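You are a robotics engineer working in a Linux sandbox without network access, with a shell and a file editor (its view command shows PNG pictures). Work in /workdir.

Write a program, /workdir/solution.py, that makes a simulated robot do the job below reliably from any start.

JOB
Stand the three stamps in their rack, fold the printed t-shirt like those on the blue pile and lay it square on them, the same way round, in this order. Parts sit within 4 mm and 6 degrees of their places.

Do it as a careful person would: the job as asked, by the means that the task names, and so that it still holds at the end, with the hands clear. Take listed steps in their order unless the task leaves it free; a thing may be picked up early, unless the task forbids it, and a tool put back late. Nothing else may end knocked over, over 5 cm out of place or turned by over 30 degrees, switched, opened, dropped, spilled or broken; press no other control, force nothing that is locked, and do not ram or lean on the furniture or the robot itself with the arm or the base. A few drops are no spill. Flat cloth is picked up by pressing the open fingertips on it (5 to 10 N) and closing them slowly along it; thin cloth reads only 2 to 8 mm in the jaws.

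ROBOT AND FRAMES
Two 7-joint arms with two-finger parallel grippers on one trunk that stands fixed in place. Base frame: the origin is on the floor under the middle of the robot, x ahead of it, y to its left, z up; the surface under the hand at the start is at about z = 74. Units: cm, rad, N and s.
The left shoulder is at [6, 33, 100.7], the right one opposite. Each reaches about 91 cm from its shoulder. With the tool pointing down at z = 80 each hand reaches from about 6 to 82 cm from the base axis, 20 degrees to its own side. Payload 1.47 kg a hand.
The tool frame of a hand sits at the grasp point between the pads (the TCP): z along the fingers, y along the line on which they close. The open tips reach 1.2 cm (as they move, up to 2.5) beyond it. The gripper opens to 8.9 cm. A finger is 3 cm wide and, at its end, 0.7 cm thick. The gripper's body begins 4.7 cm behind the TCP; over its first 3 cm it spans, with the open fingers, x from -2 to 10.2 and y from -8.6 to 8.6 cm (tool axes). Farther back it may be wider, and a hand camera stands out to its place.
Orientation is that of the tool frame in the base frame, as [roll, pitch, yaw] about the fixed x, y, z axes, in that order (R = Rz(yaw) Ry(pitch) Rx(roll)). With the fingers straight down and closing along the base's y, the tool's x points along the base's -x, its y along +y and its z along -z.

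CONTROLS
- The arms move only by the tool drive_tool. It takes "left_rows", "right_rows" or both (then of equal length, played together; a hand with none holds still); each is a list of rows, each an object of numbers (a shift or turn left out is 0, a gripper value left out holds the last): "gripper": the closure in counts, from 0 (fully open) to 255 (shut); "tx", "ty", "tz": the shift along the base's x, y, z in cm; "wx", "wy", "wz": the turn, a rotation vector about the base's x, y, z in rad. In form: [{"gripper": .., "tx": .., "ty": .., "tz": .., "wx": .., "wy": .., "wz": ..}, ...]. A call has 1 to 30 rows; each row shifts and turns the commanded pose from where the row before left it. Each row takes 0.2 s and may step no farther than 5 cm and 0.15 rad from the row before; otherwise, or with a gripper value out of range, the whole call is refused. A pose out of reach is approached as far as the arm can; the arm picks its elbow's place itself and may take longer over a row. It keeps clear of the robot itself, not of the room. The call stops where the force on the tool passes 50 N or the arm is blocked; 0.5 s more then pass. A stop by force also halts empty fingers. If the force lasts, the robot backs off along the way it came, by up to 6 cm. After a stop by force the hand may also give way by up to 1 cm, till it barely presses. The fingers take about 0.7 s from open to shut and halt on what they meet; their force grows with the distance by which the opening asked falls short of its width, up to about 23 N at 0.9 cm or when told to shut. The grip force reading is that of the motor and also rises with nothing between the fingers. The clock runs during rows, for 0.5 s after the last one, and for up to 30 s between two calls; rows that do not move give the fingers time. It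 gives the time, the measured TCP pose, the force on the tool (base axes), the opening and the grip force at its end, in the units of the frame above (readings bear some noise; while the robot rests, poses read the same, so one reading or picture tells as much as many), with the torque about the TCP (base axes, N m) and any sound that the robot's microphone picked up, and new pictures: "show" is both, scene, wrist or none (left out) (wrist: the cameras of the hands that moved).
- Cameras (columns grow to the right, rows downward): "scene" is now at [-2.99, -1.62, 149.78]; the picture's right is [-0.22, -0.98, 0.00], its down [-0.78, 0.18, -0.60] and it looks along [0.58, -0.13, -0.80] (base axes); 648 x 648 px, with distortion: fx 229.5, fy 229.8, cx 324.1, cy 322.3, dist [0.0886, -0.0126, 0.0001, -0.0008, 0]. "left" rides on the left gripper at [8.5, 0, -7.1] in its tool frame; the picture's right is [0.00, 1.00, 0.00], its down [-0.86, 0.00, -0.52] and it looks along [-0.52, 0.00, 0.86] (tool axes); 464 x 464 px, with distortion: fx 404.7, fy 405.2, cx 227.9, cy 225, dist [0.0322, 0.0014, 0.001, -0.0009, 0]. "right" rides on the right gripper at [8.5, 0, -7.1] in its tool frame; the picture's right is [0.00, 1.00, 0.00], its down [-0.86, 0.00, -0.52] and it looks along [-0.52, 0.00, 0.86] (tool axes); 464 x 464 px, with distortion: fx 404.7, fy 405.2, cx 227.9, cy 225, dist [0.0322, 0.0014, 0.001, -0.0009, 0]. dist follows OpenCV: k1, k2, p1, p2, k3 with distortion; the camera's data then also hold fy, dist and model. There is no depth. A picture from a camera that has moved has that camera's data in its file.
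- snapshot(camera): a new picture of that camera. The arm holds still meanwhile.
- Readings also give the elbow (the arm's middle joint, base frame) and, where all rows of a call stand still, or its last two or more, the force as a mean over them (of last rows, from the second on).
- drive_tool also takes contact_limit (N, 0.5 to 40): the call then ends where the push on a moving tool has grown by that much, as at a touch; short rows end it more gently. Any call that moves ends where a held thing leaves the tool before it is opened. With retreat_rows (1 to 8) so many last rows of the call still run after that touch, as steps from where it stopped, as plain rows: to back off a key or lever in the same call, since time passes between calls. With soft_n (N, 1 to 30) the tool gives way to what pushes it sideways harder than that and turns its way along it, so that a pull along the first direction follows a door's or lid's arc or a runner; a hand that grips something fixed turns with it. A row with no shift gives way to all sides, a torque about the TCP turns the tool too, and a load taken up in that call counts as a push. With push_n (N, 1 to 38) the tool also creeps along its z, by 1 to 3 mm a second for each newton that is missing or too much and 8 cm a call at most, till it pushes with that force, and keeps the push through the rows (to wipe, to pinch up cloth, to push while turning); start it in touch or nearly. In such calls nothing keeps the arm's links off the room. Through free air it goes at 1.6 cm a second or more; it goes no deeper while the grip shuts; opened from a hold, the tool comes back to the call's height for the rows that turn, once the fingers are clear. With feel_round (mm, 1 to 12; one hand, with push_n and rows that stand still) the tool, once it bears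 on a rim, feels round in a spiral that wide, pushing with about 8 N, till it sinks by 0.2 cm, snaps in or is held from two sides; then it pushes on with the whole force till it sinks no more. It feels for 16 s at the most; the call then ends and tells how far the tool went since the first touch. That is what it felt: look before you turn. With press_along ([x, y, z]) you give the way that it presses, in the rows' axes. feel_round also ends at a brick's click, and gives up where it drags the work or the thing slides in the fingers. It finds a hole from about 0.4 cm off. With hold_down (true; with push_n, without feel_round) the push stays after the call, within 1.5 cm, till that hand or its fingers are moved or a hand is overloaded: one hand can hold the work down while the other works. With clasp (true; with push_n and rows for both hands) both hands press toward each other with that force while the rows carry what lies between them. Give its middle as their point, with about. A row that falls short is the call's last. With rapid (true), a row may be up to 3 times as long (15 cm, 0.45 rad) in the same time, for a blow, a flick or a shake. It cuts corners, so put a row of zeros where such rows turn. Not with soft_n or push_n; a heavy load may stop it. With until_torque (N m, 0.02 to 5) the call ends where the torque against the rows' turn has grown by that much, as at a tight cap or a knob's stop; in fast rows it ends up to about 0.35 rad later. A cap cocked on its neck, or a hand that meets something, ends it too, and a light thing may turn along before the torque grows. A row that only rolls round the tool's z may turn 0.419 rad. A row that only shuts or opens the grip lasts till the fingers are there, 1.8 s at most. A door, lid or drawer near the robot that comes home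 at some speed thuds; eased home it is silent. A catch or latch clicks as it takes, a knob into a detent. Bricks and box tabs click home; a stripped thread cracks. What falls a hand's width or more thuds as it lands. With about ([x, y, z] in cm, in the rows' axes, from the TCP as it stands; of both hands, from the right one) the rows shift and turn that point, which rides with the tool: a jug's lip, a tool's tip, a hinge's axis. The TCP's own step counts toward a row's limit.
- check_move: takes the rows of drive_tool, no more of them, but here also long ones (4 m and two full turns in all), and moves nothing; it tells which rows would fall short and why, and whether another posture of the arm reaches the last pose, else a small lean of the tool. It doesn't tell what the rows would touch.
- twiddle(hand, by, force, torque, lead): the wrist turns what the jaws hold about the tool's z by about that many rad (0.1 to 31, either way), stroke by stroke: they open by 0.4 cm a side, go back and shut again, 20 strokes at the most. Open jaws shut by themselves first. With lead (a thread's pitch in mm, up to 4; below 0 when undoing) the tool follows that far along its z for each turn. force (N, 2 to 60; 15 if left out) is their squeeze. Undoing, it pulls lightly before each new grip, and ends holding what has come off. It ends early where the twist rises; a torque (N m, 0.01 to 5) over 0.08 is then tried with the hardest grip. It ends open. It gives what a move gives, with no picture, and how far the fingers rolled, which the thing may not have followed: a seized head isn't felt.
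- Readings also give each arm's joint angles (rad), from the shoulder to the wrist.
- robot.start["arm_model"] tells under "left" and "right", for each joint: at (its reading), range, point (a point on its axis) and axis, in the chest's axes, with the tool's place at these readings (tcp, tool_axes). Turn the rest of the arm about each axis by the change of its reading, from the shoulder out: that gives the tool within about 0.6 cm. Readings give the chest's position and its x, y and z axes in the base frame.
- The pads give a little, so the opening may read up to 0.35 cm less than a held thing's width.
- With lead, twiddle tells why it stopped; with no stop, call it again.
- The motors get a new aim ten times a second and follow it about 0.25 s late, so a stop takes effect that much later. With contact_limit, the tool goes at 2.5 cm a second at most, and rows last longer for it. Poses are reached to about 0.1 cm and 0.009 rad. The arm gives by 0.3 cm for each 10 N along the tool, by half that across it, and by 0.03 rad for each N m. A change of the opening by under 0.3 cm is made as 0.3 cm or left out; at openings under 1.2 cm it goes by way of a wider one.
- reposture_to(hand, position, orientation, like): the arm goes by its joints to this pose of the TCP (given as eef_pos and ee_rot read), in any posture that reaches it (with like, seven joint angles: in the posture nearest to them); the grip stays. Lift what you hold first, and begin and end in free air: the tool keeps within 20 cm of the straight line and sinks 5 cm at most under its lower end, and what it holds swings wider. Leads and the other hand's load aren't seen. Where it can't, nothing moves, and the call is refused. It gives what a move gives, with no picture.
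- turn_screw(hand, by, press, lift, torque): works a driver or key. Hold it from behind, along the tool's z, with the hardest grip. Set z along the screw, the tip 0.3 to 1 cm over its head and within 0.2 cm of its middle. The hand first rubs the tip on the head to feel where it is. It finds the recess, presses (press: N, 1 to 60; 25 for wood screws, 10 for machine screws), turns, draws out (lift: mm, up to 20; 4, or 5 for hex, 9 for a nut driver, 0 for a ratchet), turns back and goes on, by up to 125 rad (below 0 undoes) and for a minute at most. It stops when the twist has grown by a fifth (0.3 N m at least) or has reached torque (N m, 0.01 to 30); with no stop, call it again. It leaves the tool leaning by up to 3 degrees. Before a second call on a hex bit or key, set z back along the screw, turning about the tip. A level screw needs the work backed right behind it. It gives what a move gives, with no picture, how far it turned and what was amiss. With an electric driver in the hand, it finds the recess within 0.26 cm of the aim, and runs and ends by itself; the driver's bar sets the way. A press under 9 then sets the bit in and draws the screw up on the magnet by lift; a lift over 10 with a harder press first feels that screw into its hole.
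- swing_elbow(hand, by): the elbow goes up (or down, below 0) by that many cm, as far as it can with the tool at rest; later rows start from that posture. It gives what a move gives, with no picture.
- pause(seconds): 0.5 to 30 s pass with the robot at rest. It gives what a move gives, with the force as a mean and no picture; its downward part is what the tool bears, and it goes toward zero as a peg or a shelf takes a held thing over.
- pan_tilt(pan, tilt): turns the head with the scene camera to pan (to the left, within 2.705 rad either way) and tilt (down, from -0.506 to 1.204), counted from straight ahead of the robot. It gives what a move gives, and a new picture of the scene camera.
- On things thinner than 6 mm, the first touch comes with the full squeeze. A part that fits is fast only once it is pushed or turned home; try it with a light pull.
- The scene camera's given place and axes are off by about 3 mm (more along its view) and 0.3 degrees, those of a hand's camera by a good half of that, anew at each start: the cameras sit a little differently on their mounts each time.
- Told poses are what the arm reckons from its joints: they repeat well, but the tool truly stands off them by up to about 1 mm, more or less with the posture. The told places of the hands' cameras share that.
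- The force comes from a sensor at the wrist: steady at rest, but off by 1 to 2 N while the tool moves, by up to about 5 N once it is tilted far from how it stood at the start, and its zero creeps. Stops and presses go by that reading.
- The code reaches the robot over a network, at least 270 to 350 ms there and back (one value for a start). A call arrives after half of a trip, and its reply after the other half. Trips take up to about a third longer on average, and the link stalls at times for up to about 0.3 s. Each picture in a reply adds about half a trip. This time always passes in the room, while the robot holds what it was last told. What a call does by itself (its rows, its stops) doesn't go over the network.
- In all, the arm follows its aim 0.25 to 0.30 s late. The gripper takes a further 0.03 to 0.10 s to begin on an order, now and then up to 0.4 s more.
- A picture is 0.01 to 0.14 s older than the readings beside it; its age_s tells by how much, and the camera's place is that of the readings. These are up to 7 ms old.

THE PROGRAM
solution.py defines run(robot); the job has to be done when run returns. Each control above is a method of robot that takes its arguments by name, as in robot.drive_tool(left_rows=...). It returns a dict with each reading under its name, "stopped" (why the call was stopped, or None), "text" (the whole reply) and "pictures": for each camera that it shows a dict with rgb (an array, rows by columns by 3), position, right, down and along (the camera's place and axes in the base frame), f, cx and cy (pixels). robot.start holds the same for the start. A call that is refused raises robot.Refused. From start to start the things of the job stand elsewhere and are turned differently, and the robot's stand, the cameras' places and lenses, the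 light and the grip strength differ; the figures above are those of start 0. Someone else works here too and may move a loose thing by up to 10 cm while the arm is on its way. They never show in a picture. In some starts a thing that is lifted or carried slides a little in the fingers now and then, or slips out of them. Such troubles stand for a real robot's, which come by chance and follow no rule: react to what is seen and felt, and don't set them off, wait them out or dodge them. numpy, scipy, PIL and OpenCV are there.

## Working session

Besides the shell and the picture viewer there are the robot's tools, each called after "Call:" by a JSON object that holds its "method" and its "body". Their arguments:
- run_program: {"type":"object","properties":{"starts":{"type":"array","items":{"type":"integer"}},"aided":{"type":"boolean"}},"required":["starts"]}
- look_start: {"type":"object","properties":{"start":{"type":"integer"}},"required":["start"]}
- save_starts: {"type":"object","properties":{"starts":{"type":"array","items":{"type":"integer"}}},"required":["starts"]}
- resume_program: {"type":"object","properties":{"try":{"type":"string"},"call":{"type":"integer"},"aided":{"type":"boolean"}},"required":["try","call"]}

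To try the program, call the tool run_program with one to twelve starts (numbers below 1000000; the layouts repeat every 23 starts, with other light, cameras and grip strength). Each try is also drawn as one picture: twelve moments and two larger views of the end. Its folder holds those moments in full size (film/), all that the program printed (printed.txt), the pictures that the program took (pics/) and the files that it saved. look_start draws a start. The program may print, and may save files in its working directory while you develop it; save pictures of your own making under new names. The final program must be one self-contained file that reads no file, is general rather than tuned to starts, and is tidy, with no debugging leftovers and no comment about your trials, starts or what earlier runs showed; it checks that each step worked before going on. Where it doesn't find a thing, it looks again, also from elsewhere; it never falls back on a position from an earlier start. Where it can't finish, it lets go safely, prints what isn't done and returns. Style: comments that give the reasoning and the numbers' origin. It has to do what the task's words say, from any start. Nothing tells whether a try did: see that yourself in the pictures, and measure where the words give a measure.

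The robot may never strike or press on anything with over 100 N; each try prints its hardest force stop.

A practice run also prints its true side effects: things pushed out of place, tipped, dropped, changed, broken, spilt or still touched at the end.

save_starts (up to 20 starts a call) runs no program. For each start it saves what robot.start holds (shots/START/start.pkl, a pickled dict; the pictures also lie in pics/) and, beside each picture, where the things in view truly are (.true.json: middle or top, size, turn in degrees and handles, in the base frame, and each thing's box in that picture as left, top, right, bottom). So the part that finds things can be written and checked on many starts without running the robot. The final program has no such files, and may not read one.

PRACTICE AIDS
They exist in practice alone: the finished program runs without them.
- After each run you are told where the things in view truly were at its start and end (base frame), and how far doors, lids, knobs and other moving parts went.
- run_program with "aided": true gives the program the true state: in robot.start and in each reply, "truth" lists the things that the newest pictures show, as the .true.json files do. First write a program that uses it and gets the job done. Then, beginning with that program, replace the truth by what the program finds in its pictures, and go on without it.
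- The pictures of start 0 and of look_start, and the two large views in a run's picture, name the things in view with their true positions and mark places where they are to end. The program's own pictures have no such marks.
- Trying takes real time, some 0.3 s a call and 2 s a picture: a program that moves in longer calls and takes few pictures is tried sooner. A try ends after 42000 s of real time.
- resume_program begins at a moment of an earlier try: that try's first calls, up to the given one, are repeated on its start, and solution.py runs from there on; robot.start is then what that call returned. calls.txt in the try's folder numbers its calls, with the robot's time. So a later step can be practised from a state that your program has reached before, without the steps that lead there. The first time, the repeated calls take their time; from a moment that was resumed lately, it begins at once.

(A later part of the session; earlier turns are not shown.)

Call:
{"method": "run_program", "body": {"starts": [1005,1027,1032,1038,1054,1037,1070,1020,1086,1023,1089,1021]}}

```text
start 1005: the program ran to its end; ended at 455 s after 164 calls; force stops 0; side effects: none; picture: runs/066_start1005/film.png
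truly, at the start (base frame, cm): stamp rack middle [68.9, 18.3, 75.0], turned 54.0 degrees; carved stamp middle [49.3, 23.2, 76.3], turned 99.0 degrees; carved stamp middle [41.3, 29.0, 76.3], turned 113.0 degrees; carved stamp middle [42.4, 15.2, 76.3], turned -172.0 degrees; printed t-shirt middle [60.1, -20.0, 74.2], its own corners (two of the hem, then the upper outer ends) [[37.0, -3.3, 74.2], [37.0, -36.6, 74.2], [71.6, -45.2, 74.3], [71.6, 5.2, 74.3]], the middle of its top edge [80.4, -20.0, 74.2], 100% lying open
truly, at the end (base frame, cm): stamp rack middle [68.5, 18.0, 75.0], turned 54.0 degrees; carved stamp middle [73.7, 14.4, 77.3], turned 54.0 degrees; carved stamp middle [68.6, 18.0, 77.3], turned 54.0 degrees; carved stamp middle [63.6, 21.7, 77.3], turned -127.0 degrees; printed t-shirt middle [48.1, -61.4, 79.3], its own corners (two of the hem, then the upper outer ends) [[51.6, -57.3, 78.8], [57.9, -65.0, 79.3], [52.8, -56.8, 79.0], [53.0, -65.1, 79.7]], the middle of its top edge [59.5, -57.7, 78.3], 29% lying open; folded blue t-shirt middle [48.7, -61.2, 77.1], turned -75.0 degrees
The three stamps stand in their rack.
The t-shirt lies on the pile, with its edges up to 1.0 cm and its size 0.5 cm beyond the pile's, and its print 0.9 cm off theirs.

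start 1027: the program ran to its end; ended at 447 s after 159 calls; force stops 0; side effects: none; picture: runs/066_start1027/film.png
truly, at the start (base frame, cm): stamp rack middle [61.3, 36.8, 75.0], turned -164.0 degrees; carved stamp middle [40.1, 34.1, 76.3], turned -171.0 degrees; carved stamp middle [52.4, 12.5, 76.3], turned -74.0 degrees; carved stamp middle [33.6, 12.1, 76.3], turned -55.0 degrees; printed t-shirt middle [55.1, -10.0, 74.2], its own corners (two of the hem, then the upper outer ends) [[32.0, 6.7, 74.2], [32.0, -26.6, 74.2], [66.6, -35.2, 74.3], [66.6, 15.2, 74.3]], the middle of its top edge [75.4, -10.0, 74.2], 100% lying open
truly, at the end (base frame, cm): stamp rack middle [60.5, 37.3, 75.0], turned -164.0 degrees; carved stamp middle [58.8, 43.2, 77.3], turned -164.0 degrees; carved stamp middle [60.5, 37.3, 77.3], turned 16.0 degrees; carved stamp middle [62.3, 31.3, 77.3], turned 17.0 degrees; printed t-shirt middle [42.6, -49.4, 79.4], its own corners (two of the hem, then the upper outer ends) [[47.6, -44.4, 78.7], [51.0, -49.4, 79.0], [47.4, -43.9, 79.2], [47.0, -52.9, 79.4]], the middle of its top edge [53.4, -45.6, 78.3], 27% lying open; folded blue t-shirt middle [44.6, -49.4, 77.1], turned -74.0 degrees; folded blue t-shirt middle [45.9, -49.3, 75.0], turned -77.0 degrees
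The three stamps stand in their rack.
The t-shirt lies on the pile, with its edges up to 0.7 cm and its size 0.5 cm beyond the pile's, and its print 1.1 cm off theirs.

start 1032: the program ran to its end; ended at 458 s after 164 calls; force stops 0; side effects: none; picture: runs/066_start1032/film.png
truly, at the start (base frame, cm): stamp rack middle [65.5, 32.0, 75.0], turned 27.0 degrees; carved stamp middle [38.5, 33.8, 76.3], turned 22.0 degrees; carved stamp middle [53.2, 17.2, 76.3], turned -131.0 degrees; carved stamp middle [42.7, 10.9, 76.3], turned -99.0 degrees; printed t-shirt middle [60.1, -10.0, 74.2], its own corners (two of the hem, then the upper outer ends) [[37.0, 6.7, 74.2], [37.0, -26.6, 74.2], [71.6, -35.2, 74.3], [71.6, 15.2, 74.3]], the middle of its top edge [80.4, -10.0, 74.2], 100% lying open
truly, at the end (base frame, cm): stamp rack middle [65.1, 32.2, 75.0], turned 27.0 degrees; carved stamp middle [62.4, 37.7, 77.3], turned 27.0 degrees; carved stamp middle [65.2, 32.2, 77.3], turned -153.0 degrees; carved stamp middle [68.1, 26.7, 77.3], turned -152.0 degrees; printed t-shirt middle [61.0, -48.4, 79.3], its own corners (two of the hem, then the upper outer ends) [[70.6, -45.8, 79.0], [67.9, -55.0, 79.1], [67.5, -47.1, 79.1], [63.5, -54.3, 79.5]], the middle of its top edge [72.1, -50.5, 78.3], 27% lying open
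The three stamps stand in their rack.
The t-shirt lies on the pile, with its edges up to 0.4 cm and its size 0.5 cm beyond the pile's, and its print 1.0 cm off theirs.

start 1038: the program ran to its end; ended at 495 s after 174 calls; force stops 0; side effects: none; picture: runs/066_start1038/film.png
truly, at the start (base frame, cm): stamp rack middle [66.5, 21.9, 75.0], turned -172.0 degrees; carved stamp middle [53.7, 10.3, 76.3], turned 59.0 degrees; carved stamp middle [51.5, 27.2, 76.3], turned 165.0 degrees; carved stamp middle [43.0, 14.1, 76.3], turned -87.0 degrees; printed t-shirt middle [65.1, -15.0, 74.2], its own corners (two of the hem, then the upper outer ends) [[42.0, 1.7, 74.2], [42.0, -31.6, 74.2], [76.6, -40.2, 74.3], [76.6, 10.2, 74.3]], the middle of its top edge [85.4, -15.0, 74.2], 100% lying open
truly, at the end (base frame, cm): stamp rack middle [66.0, 22.4, 75.0], turned -172.0 degrees; carved stamp middle [65.1, 28.5, 77.3], turned 7.0 degrees; carved stamp middle [66.1, 22.3, 77.3], turned -172.0 degrees; carved stamp middle [66.9, 16.2, 77.3], turned 9.0 degrees; printed t-shirt middle [62.5, -54.0, 79.2], its own corners (two of the hem, then the upper outer ends) [[69.4, -49.5, 79.1], [71.0, -56.8, 79.1], [68.2, -50.7, 79.0], [64.7, -59.4, 79.4]], the middle of its top edge [74.0, -55.5, 78.3], 28% lying open
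The three stamps stand in their rack.
The t-shirt lies on the pile, with its edges up to 0.6 cm and its size 0.5 cm beyond the pile's, and its print 0.8 cm off theirs.

start 1054: the program ran to its end; ended at 526 s after 192 calls; force stops 0; side effects: none; picture: runs/066_start1054/film.png
truly, at the start (base frame, cm): stamp rack middle [60.5, 28.7, 75.0], turned 131.0 degrees; carved stamp middle [49.3, 2.3, 76.3], turned 140.0 degrees; carved stamp middle [71.6, 10.0, 76.3], turned -158.0 degrees; carved stamp middle [67.9, -2.6, 76.3], turned 103.0 degrees; printed t-shirt middle [70.1, -25.0, 74.2], its own corners (two of the hem, then the upper outer ends) [[47.0, -8.3, 74.2], [47.0, -41.6, 74.2], [81.6, -50.2, 74.3], [81.6, 0.2, 74.3]], the middle of its top edge [90.4, -25.0, 74.2], 100% lying open
truly, at the end (base frame, cm): stamp rack middle [60.1, 28.7, 75.0], turned 130.0 degrees; carved stamp middle [60.1, 28.7, 77.3], turned 130.0 degrees; carved stamp middle [55.4, 24.7, 77.3], turned 131.0 degrees; carved stamp middle [64.9, 32.7, 77.3], turned 130.0 degrees; printed t-shirt middle [67.3, -65.8, 79.3], its own corners (two of the hem, then the upper outer ends) [[73.3, -65.4, 79.2], [73.7, -71.9, 79.2], [73.9, -65.9, 79.0], [71.2, -71.0, 79.7]], the middle of its top edge [78.3, -69.9, 78.2], 29% lying open
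The three stamps stand in their rack.
The t-shirt lies on the pile, with its edges up to 1.8 cm and its size 1.9 cm beyond the pile's, and its print 0.5 cm off theirs.

start 1037: the program ran to its end; ended at 610 s after 216 calls; force stops 0; side effects: none; picture: runs/066_start1037/film.png
truly, at the start (base frame, cm): stamp rack middle [73.5, 23.8, 75.0], turned -161.0 degrees; carved stamp middle [58.0, 36.3, 76.3], turned -142.0 degrees; carved stamp middle [43.6, 17.3, 76.3], turned -40.0 degrees; carved stamp middle [63.2, 20.9, 76.3], turned 4.0 degrees; printed t-shirt middle [65.1, -15.0, 74.2], its own corners (two of the hem, then the upper outer ends) [[42.0, 1.7, 74.2], [42.0, -31.6, 74.2], [76.6, -40.2, 74.3], [76.6, 10.2, 74.3]], the middle of its top edge [85.4, -15.0, 74.2], 100% lying open
truly, at the end (base frame, cm): stamp rack middle [73.1, 24.1, 75.0], turned -161.0 degrees; carved stamp middle [71.0, 29.9, 77.3], turned -161.0 degrees; carved stamp middle [75.2, 18.2, 77.3], turned 20.0 degrees; carved stamp middle [73.1, 24.0, 77.3], turned 19.0 degrees; printed t-shirt middle [54.6, -48.3, 79.3], its own corners (two of the hem, then the upper outer ends) [[61.5, -43.9, 79.7], [61.7, -52.9, 79.3], [60.0, -44.3, 79.2], [57.4, -53.1, 79.6]], the middle of its top edge [66.1, -48.5, 78.3], 28% lying open; folded blue t-shirt middle [56.2, -48.6, 77.1], turned -95.0 degrees
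The three stamps stand in their rack.
The t-shirt lies on the pile, with its edges up to 0.6 cm and its size 0.5 cm beyond the pile's, and its print 1.1 cm off theirs.

start 1070: the program ran to its end; ended at 599 s after 221 calls; force stops 0; side effects: none; picture: runs/066_start1070/film.png
truly, at the start (base frame, cm): stamp rack middle [60.7, 19.5, 75.0], turned -86.0 degrees; carved stamp middle [54.4, -5.2, 76.3], turned 171.0 degrees; carved stamp middle [57.5, 3.8, 76.3], turned -52.0 degrees; carved stamp middle [65.1, 4.8, 76.3], turned 38.0 degrees; printed t-shirt middle [70.1, -30.0, 74.2], its own corners (two of the hem, then the upper outer ends) [[47.0, -13.3, 74.2], [47.0, -46.6, 74.2], [81.6, -55.2, 74.3], [81.6, -4.8, 74.3]], the middle of its top edge [90.4, -30.0, 74.2], 100% lying open
truly, at the end (base frame, cm): stamp rack middle [60.4, 19.7, 75.0], turned -86.0 degrees; carved stamp middle [54.3, 19.3, 77.3], turned 93.0 degrees; carved stamp middle [66.7, 20.1, 77.3], turned -87.0 degrees; carved stamp middle [60.5, 19.7, 77.3], turned 94.0 degrees; printed t-shirt middle [67.4, -68.4, 79.3], its own corners (two of the hem, then the upper outer ends) [[74.4, -64.9, 79.7], [76.2, -73.0, 79.1], [73.0, -66.4, 78.7], [72.3, -73.0, 79.7]], the middle of its top edge [79.1, -68.1, 78.3], 27% lying open
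The three stamps stand in their rack.
The t-shirt lies on the pile, with its edges up to 1.6 cm and its size 0.8 cm beyond the pile's, and its print 0.3 cm off theirs.

start 1020: the program ran to its end; ended at 439 s after 159 calls; force stops 0; side effects: none; picture: runs/066_start1020/film.png
truly, at the start (base frame, cm): stamp rack middle [45.6, 27.4, 75.0], turned -86.0 degrees; carved stamp middle [43.1, 6.3, 76.3], turned 58.0 degrees; carved stamp middle [40.4, 15.7, 76.3], turned -69.0 degrees; carved stamp middle [60.0, 15.8, 76.3], turned 151.0 degrees; printed t-shirt middle [55.1, -20.0, 74.2], its own corners (two of the hem, then the upper outer ends) [[32.0, -3.3, 74.2], [32.0, -36.6, 74.2], [66.6, -45.2, 74.3], [66.6, 5.2, 74.3]], the middle of its top edge [75.4, -20.0, 74.2], 100% lying open
truly, at the end (base frame, cm): stamp rack middle [45.2, 27.6, 75.0], turned -87.0 degrees; carved stamp middle [39.1, 27.2, 77.3], turned 94.0 degrees; carved stamp middle [45.3, 27.6, 77.3], turned -86.0 degrees; carved stamp middle [51.5, 28.0, 77.3], turned 93.0 degrees; printed t-shirt middle [44.8, -54.4, 79.3], its own corners (two of the hem, then the upper outer ends) [[50.3, -50.9, 79.2], [53.7, -59.0, 79.1], [51.0, -52.6, 78.8], [48.6, -60.1, 79.5]], the middle of its top edge [56.2, -54.5, 78.3], 28% lying open; folded blue t-shirt middle [46.9, -54.8, 77.1], turned -91.0 degrees; folded blue t-shirt middle [47.9, -55.7, 75.0], turned -93.0 degrees
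The three stamps stand in their rack.
The t-shirt lies on the pile, with its edges up to 0.7 cm and its size 0.1 cm beyond the pile's, and its print 1.5 cm off theirs.

start 1086: the program ran to its end; ended at 676 s after 238 calls; force stops 0; side effects: none; picture: runs/066_start1086/film.png
truly, at the start (base frame, cm): stamp rack middle [73.0, 28.8, 75.0], turned 97.0 degrees; carved stamp middle [49.8, 31.0, 76.3], turned -42.0 degrees; carved stamp middle [47.8, 14.5, 76.3], turned -64.0 degrees; carved stamp middle [58.1, 35.7, 76.3], turned -4.0 degrees; printed t-shirt middle [65.1, -10.0, 74.2], its own corners (two of the hem, then the upper outer ends) [[42.0, 6.7, 74.2], [42.0, -26.6, 74.2], [76.6, -35.2, 74.3], [76.6, 15.2, 74.3]], the middle of its top edge [85.4, -10.0, 74.2], 100% lying open; folded blue t-shirt middle [56.0, -43.9, 77.1], turned -99.0 degrees; folded blue t-shirt middle [56.8, -45.4, 75.0], turned -102.0 degrees
truly, at the end (base frame, cm): stamp rack middle [72.4, 29.2, 75.0], turned 97.0 degrees; carved stamp middle [66.3, 28.4, 77.3], turned 98.0 degrees; carved stamp middle [78.6, 29.9, 77.3], turned -83.0 degrees; carved stamp middle [72.5, 29.1, 77.3], turned 97.0 degrees; printed t-shirt middle [55.2, -43.8, 79.3], its own corners (two of the hem, then the upper outer ends) [[64.0, -42.9, 79.9], [62.4, -48.7, 79.1], [61.8, -43.2, 79.2], [57.9, -49.4, 79.5]], the middle of its top edge [66.4, -44.2, 78.3], 29% lying open; folded blue t-shirt middle [55.2, -43.8, 77.1], turned -100.0 degrees
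The three stamps stand in their rack.
The t-shirt lies on the pile, with its edges up to 0.5 cm and its size 0.9 cm beyond the pile's, and its print 0.7 cm off theirs.

start 1023: the program ran to its end; ended at 520 s after 184 calls; force stops 0; side effects: none; picture: runs/066_start1023/film.png
truly, at the start (base frame, cm): stamp rack middle [74.0, 19.0, 75.0], turned 53.0 degrees; carved stamp middle [49.0, -3.5, 76.3], turned -133.0 degrees; carved stamp middle [57.9, 0.8, 76.3], turned 102.0 degrees; carved stamp middle [68.4, -9.0, 76.3], turned 162.0 degrees; printed t-shirt middle [70.1, -30.0, 74.2], its own corners (two of the hem, then the upper outer ends) [[47.0, -13.3, 74.2], [47.0, -46.6, 74.2], [81.6, -55.2, 74.3], [81.6, -4.8, 74.3]], the middle of its top edge [90.4, -30.0, 74.2], 100% lying open
truly, at the end (base frame, cm): stamp rack middle [73.5, 18.9, 75.0], turned 53.0 degrees; carved stamp middle [73.6, 18.9, 77.3], turned -127.0 degrees; carved stamp middle [78.6, 15.2, 77.3], turned 54.0 degrees; carved stamp middle [68.7, 22.7, 77.3], turned -127.0 degrees; printed t-shirt middle [69.2, -68.1, 79.3], its own corners (two of the hem, then the upper outer ends) [[75.9, -65.6, 79.2], [77.3, -72.5, 79.1], [75.7, -65.3, 79.5], [73.8, -73.0, 79.6]], the middle of its top edge [80.7, -67.8, 78.5], 27% lying open
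The three stamps stand in their rack.
The t-shirt lies on the pile, with its edges up to 1.7 cm and its size 0.9 cm beyond the pile's, and its print 0.3 cm off theirs.

start 1089: the program ran to its end; ended at 600 s after 221 calls; force stops 0; side effects: none; picture: runs/066_start1089/film.png
truly, at the start (base frame, cm): stamp rack middle [45.6, 27.4, 75.0], turned -86.0 degrees; carved stamp middle [43.1, 6.3, 76.3], turned 58.0 degrees; carved stamp middle [40.4, 15.7, 76.3], turned -69.0 degrees; carved stamp middle [60.0, 15.8, 76.3], turned 151.0 degrees; printed t-shirt middle [55.1, -20.0, 74.2], its own corners (two of the hem, then the upper outer ends) [[32.0, -3.3, 74.2], [32.0, -36.6, 74.2], [66.6, -45.2, 74.3], [66.6, 5.2, 74.3]], the middle of its top edge [75.4, -20.0, 74.2], 100% lying open
truly, at the end (base frame, cm): stamp rack middle [45.1, 27.7, 75.0], turned -87.0 degrees; carved stamp middle [38.9, 27.3, 77.3], turned 94.0 degrees; carved stamp middle [45.2, 27.7, 77.3], turned -87.0 degrees; carved stamp middle [51.3, 28.0, 77.3], turned 93.0 degrees; printed t-shirt middle [45.0, -55.1, 79.4], its own corners (two of the hem, then the upper outer ends) [[49.3, -52.3, 78.9], [51.6, -57.2, 79.0], [50.3, -52.7, 79.4], [48.3, -61.1, 79.7]], the middle of its top edge [56.4, -54.9, 78.3], 28% lying open; folded blue t-shirt middle [46.8, -54.8, 77.1], turned -91.0 degrees; folded blue t-shirt middle [47.9, -55.7, 75.0], turned -93.0 degrees
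The three stamps stand in their rack.
The t-shirt lies on the pile, with its edges up to 0.6 cm and its size 0.1 cm beyond the pile's, and its print 1.4 cm off theirs.

start 1021: the program ran to its end; ended at 500 s after 185 calls; force stops 0; side effects: none; picture: runs/066_start1021/film.png
truly, at the start (base frame, cm): stamp rack middle [62.5, 24.0, 75.0], turned 95.0 degrees; carved stamp middle [47.7, 0.7, 76.3], turned -170.0 degrees; carved stamp middle [70.3, 9.9, 76.3], turned -106.0 degrees; carved stamp middle [46.3, 25.6, 76.3], turned -16.0 degrees; printed t-shirt middle [65.1, -20.0, 74.2], its own corners (two of the hem, then the upper outer ends) [[42.0, -3.3, 74.2], [42.0, -36.6, 74.2], [76.6, -45.2, 74.3], [76.6, 5.2, 74.3]], the middle of its top edge [85.4, -20.0, 74.2], 100% lying open; folded blue t-shirt middle [54.4, -56.4, 77.1], turned -77.0 degrees; folded blue t-shirt middle [55.7, -56.3, 75.0], turned -80.0 degrees
truly, at the end (base frame, cm): stamp rack middle [62.2, 24.4, 75.0], turned 94.0 degrees; carved stamp middle [56.1, 23.9, 77.3], turned -85.0 degrees; carved stamp middle [68.4, 24.8, 77.3], turned -86.0 degrees; carved stamp middle [62.3, 24.3, 77.3], turned -85.0 degrees; printed t-shirt middle [52.5, -57.2, 79.5], its own corners (two of the hem, then the upper outer ends) [[58.3, -51.1, 79.2], [61.1, -59.6, 78.9], [57.0, -53.7, 78.9], [57.1, -62.0, 79.6]], the middle of its top edge [64.2, -54.4, 78.3], 28% lying open; folded blue t-shirt middle [54.4, -56.4, 77.1], turned -77.0 degrees
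The three stamps stand in their rack.
The t-shirt lies on the pile, with its edges up to 0.8 cm and its size 0.7 cm beyond the pile's, and its print 1.2 cm off theirs.
```

```bash
cd /workdir/dev; python rid.py 066; for d in ../runs/066_*; do echo -n "${d##*start}:$(ls $d/pics/*_left.png | wc -l)/$(ls $d/pics/*_right.png | wc -l) "; done
```

```text
005  | w11.9 ahead 0.8 0.9 print [-0.9  0.3] back -0.5  | w12.8 ahead 1.0 1.2 print [-0.9 -0.1] back -0.5
020  | w12.0 ahead 0.7 0.7 print [-1.7  0.4] back -0.9  | w12.3 ahead 0.8 0.8 print [-1.7  0.3] back -0.8
021  | w12.1 ahead 0.8 0.8 print [-1.  -0.5] back -0.1  | w12.4 ahead 0.8 0.8 print [-0.9 -0.6] back -0.1
023  | w11.7 ahead 0.1 0.4 print [-0.3  0.2] back 0.4  | w12.5 ahead -0.1 0.4 print [-0.3  0.1] back 0.4
027  | w12.3 ahead 0.7 0.8 print [-1.1  0. ] back -0.2  | w12.5 ahead 0.8 0.8 print [-1.1  0.1] back -0.3
032  | w11.9 ahead -0.1 -0.1 print [-0.9 -0.4] back -0.0  | w12.6 ahead 0.0 0.0 print [-0.9 -0.6] back -0.1
037  | w12.0 ahead 0.5 0.7 print [-1.1 -0.3] back -0.2  | w12.5 ahead 0.5 0.8 print [-1.  -0.6] back -0.2
038  | w11.9 ahead -0.2 -0.2 print [-0.5 -0.5] back 0.4  | w12.5 ahead -0.1 -0.1 print [-0.6 -0.7] back 0.3
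054  | w11.8 ahead 0.2 0.3 print [-0.5 -0.7] back 0.8  | w12.0 ahead -0.1 0.3 print [-0.2 -0.3] back 0.9
070  | w11.8 ahead -0.3 -0.2 print [-0.6  0.7] back 0.7  | w12.5 ahead -0.3 -0.0 print [-0.4  0.5] back 0.7
086  | w11.7 ahead -0.0 -0.0 print [-0.7  0.8] back 0.2  | w12.4 ahead -0.0 -0.0 print [-0.7  0.5] back 0.3
089  | w11.8 ahead 0.4 0.5 print [-1.1  0. ] back -0.3  | w12.5 ahead 0.5 0.6 print [-1.3 -0.5] back -0.6
1005:23/13 1020:23/13 1021:30/14 1023:23/15 1027:23/13 1032:23/13 1037:37/15 1038:23/14 1054:23/16 1070:37/15 1086:41/15 1089:46/13 
```

View /workdir/dev/a.png

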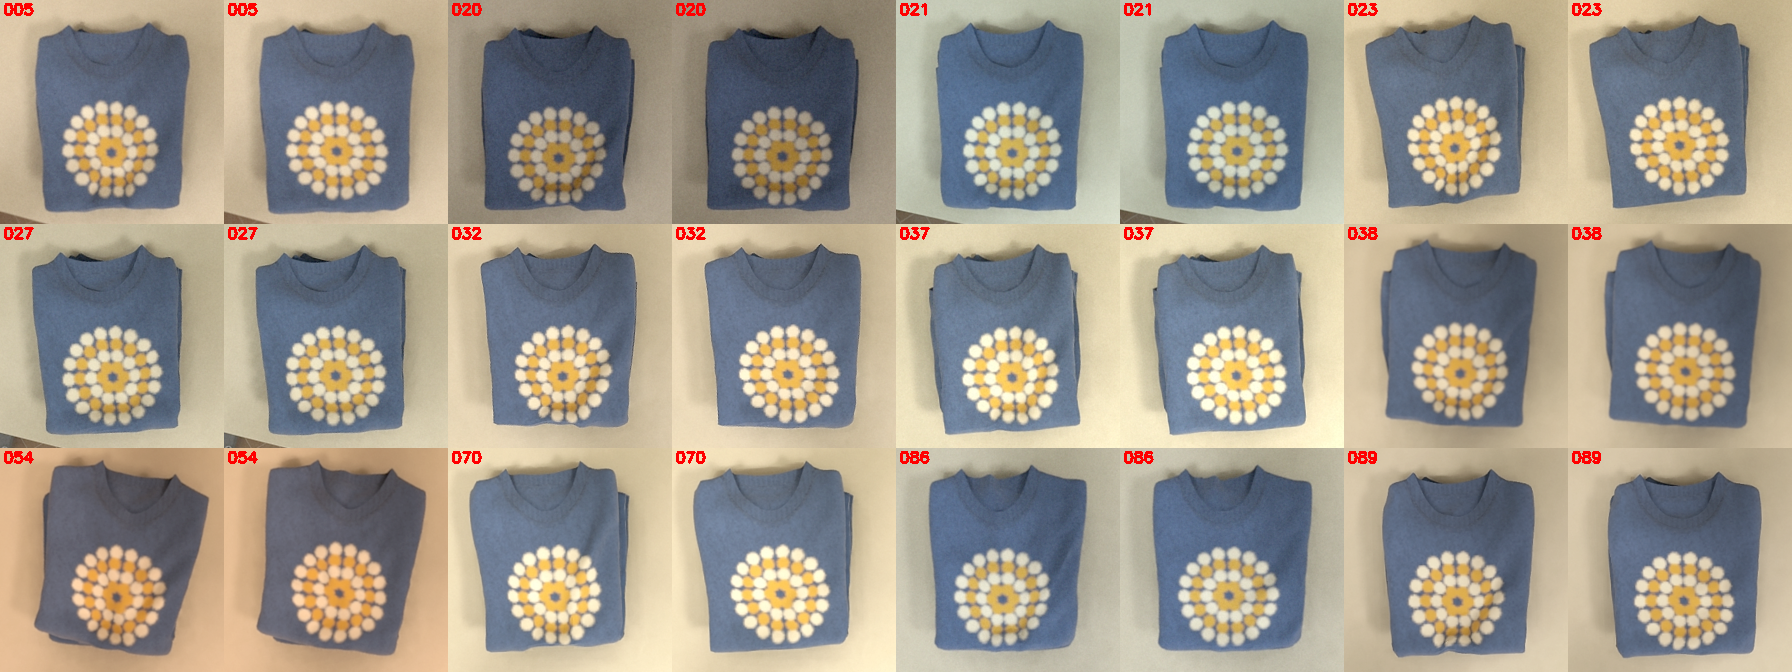

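```bash
cd /workdir && cmp solution.py dev/solution_v066.py && echo same; ls runs | tail -15; for s in 1021 1037 1070 1086 1089; do echo == $s; cat runs/066_start$s/printed.txt | head -20; done
```

```text
same
058_start158
064_start155
065_start152
066_start1005
066_start1020
066_start1021
066_start1023
066_start1027
066_start1032
066_start1037
066_start1038
066_start1054
066_start1070
066_start1086
066_start1089
== 1021
The three stamps stand in their rack.
The t-shirt lies on the pile, with its edges up to 0.8 cm and its size 0.7 cm beyond the pile's, and its print 1.2 cm off theirs.
== 1037
The three stamps stand in their rack.
The t-shirt lies on the pile, with its edges up to 0.6 cm and its size 0.5 cm beyond the pile's, and its print 1.1 cm off theirs.
== 1070
The three stamps stand in their rack.
The t-shirt lies on the pile, with its edges up to 1.6 cm and its size 0.8 cm beyond the pile's, and its print 0.3 cm off theirs.
== 1086
The three stamps stand in their rack.
The t-shirt lies on the pile, with its edges up to 0.5 cm and its size 0.9 cm beyond the pile's, and its print 0.7 cm off theirs.
== 1089
The three stamps stand in their rack.
The t-shirt lies on the pile, with its edges up to 0.6 cm and its size 0.1 cm beyond the pile's, and its print 1.4 cm off theirs.
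```

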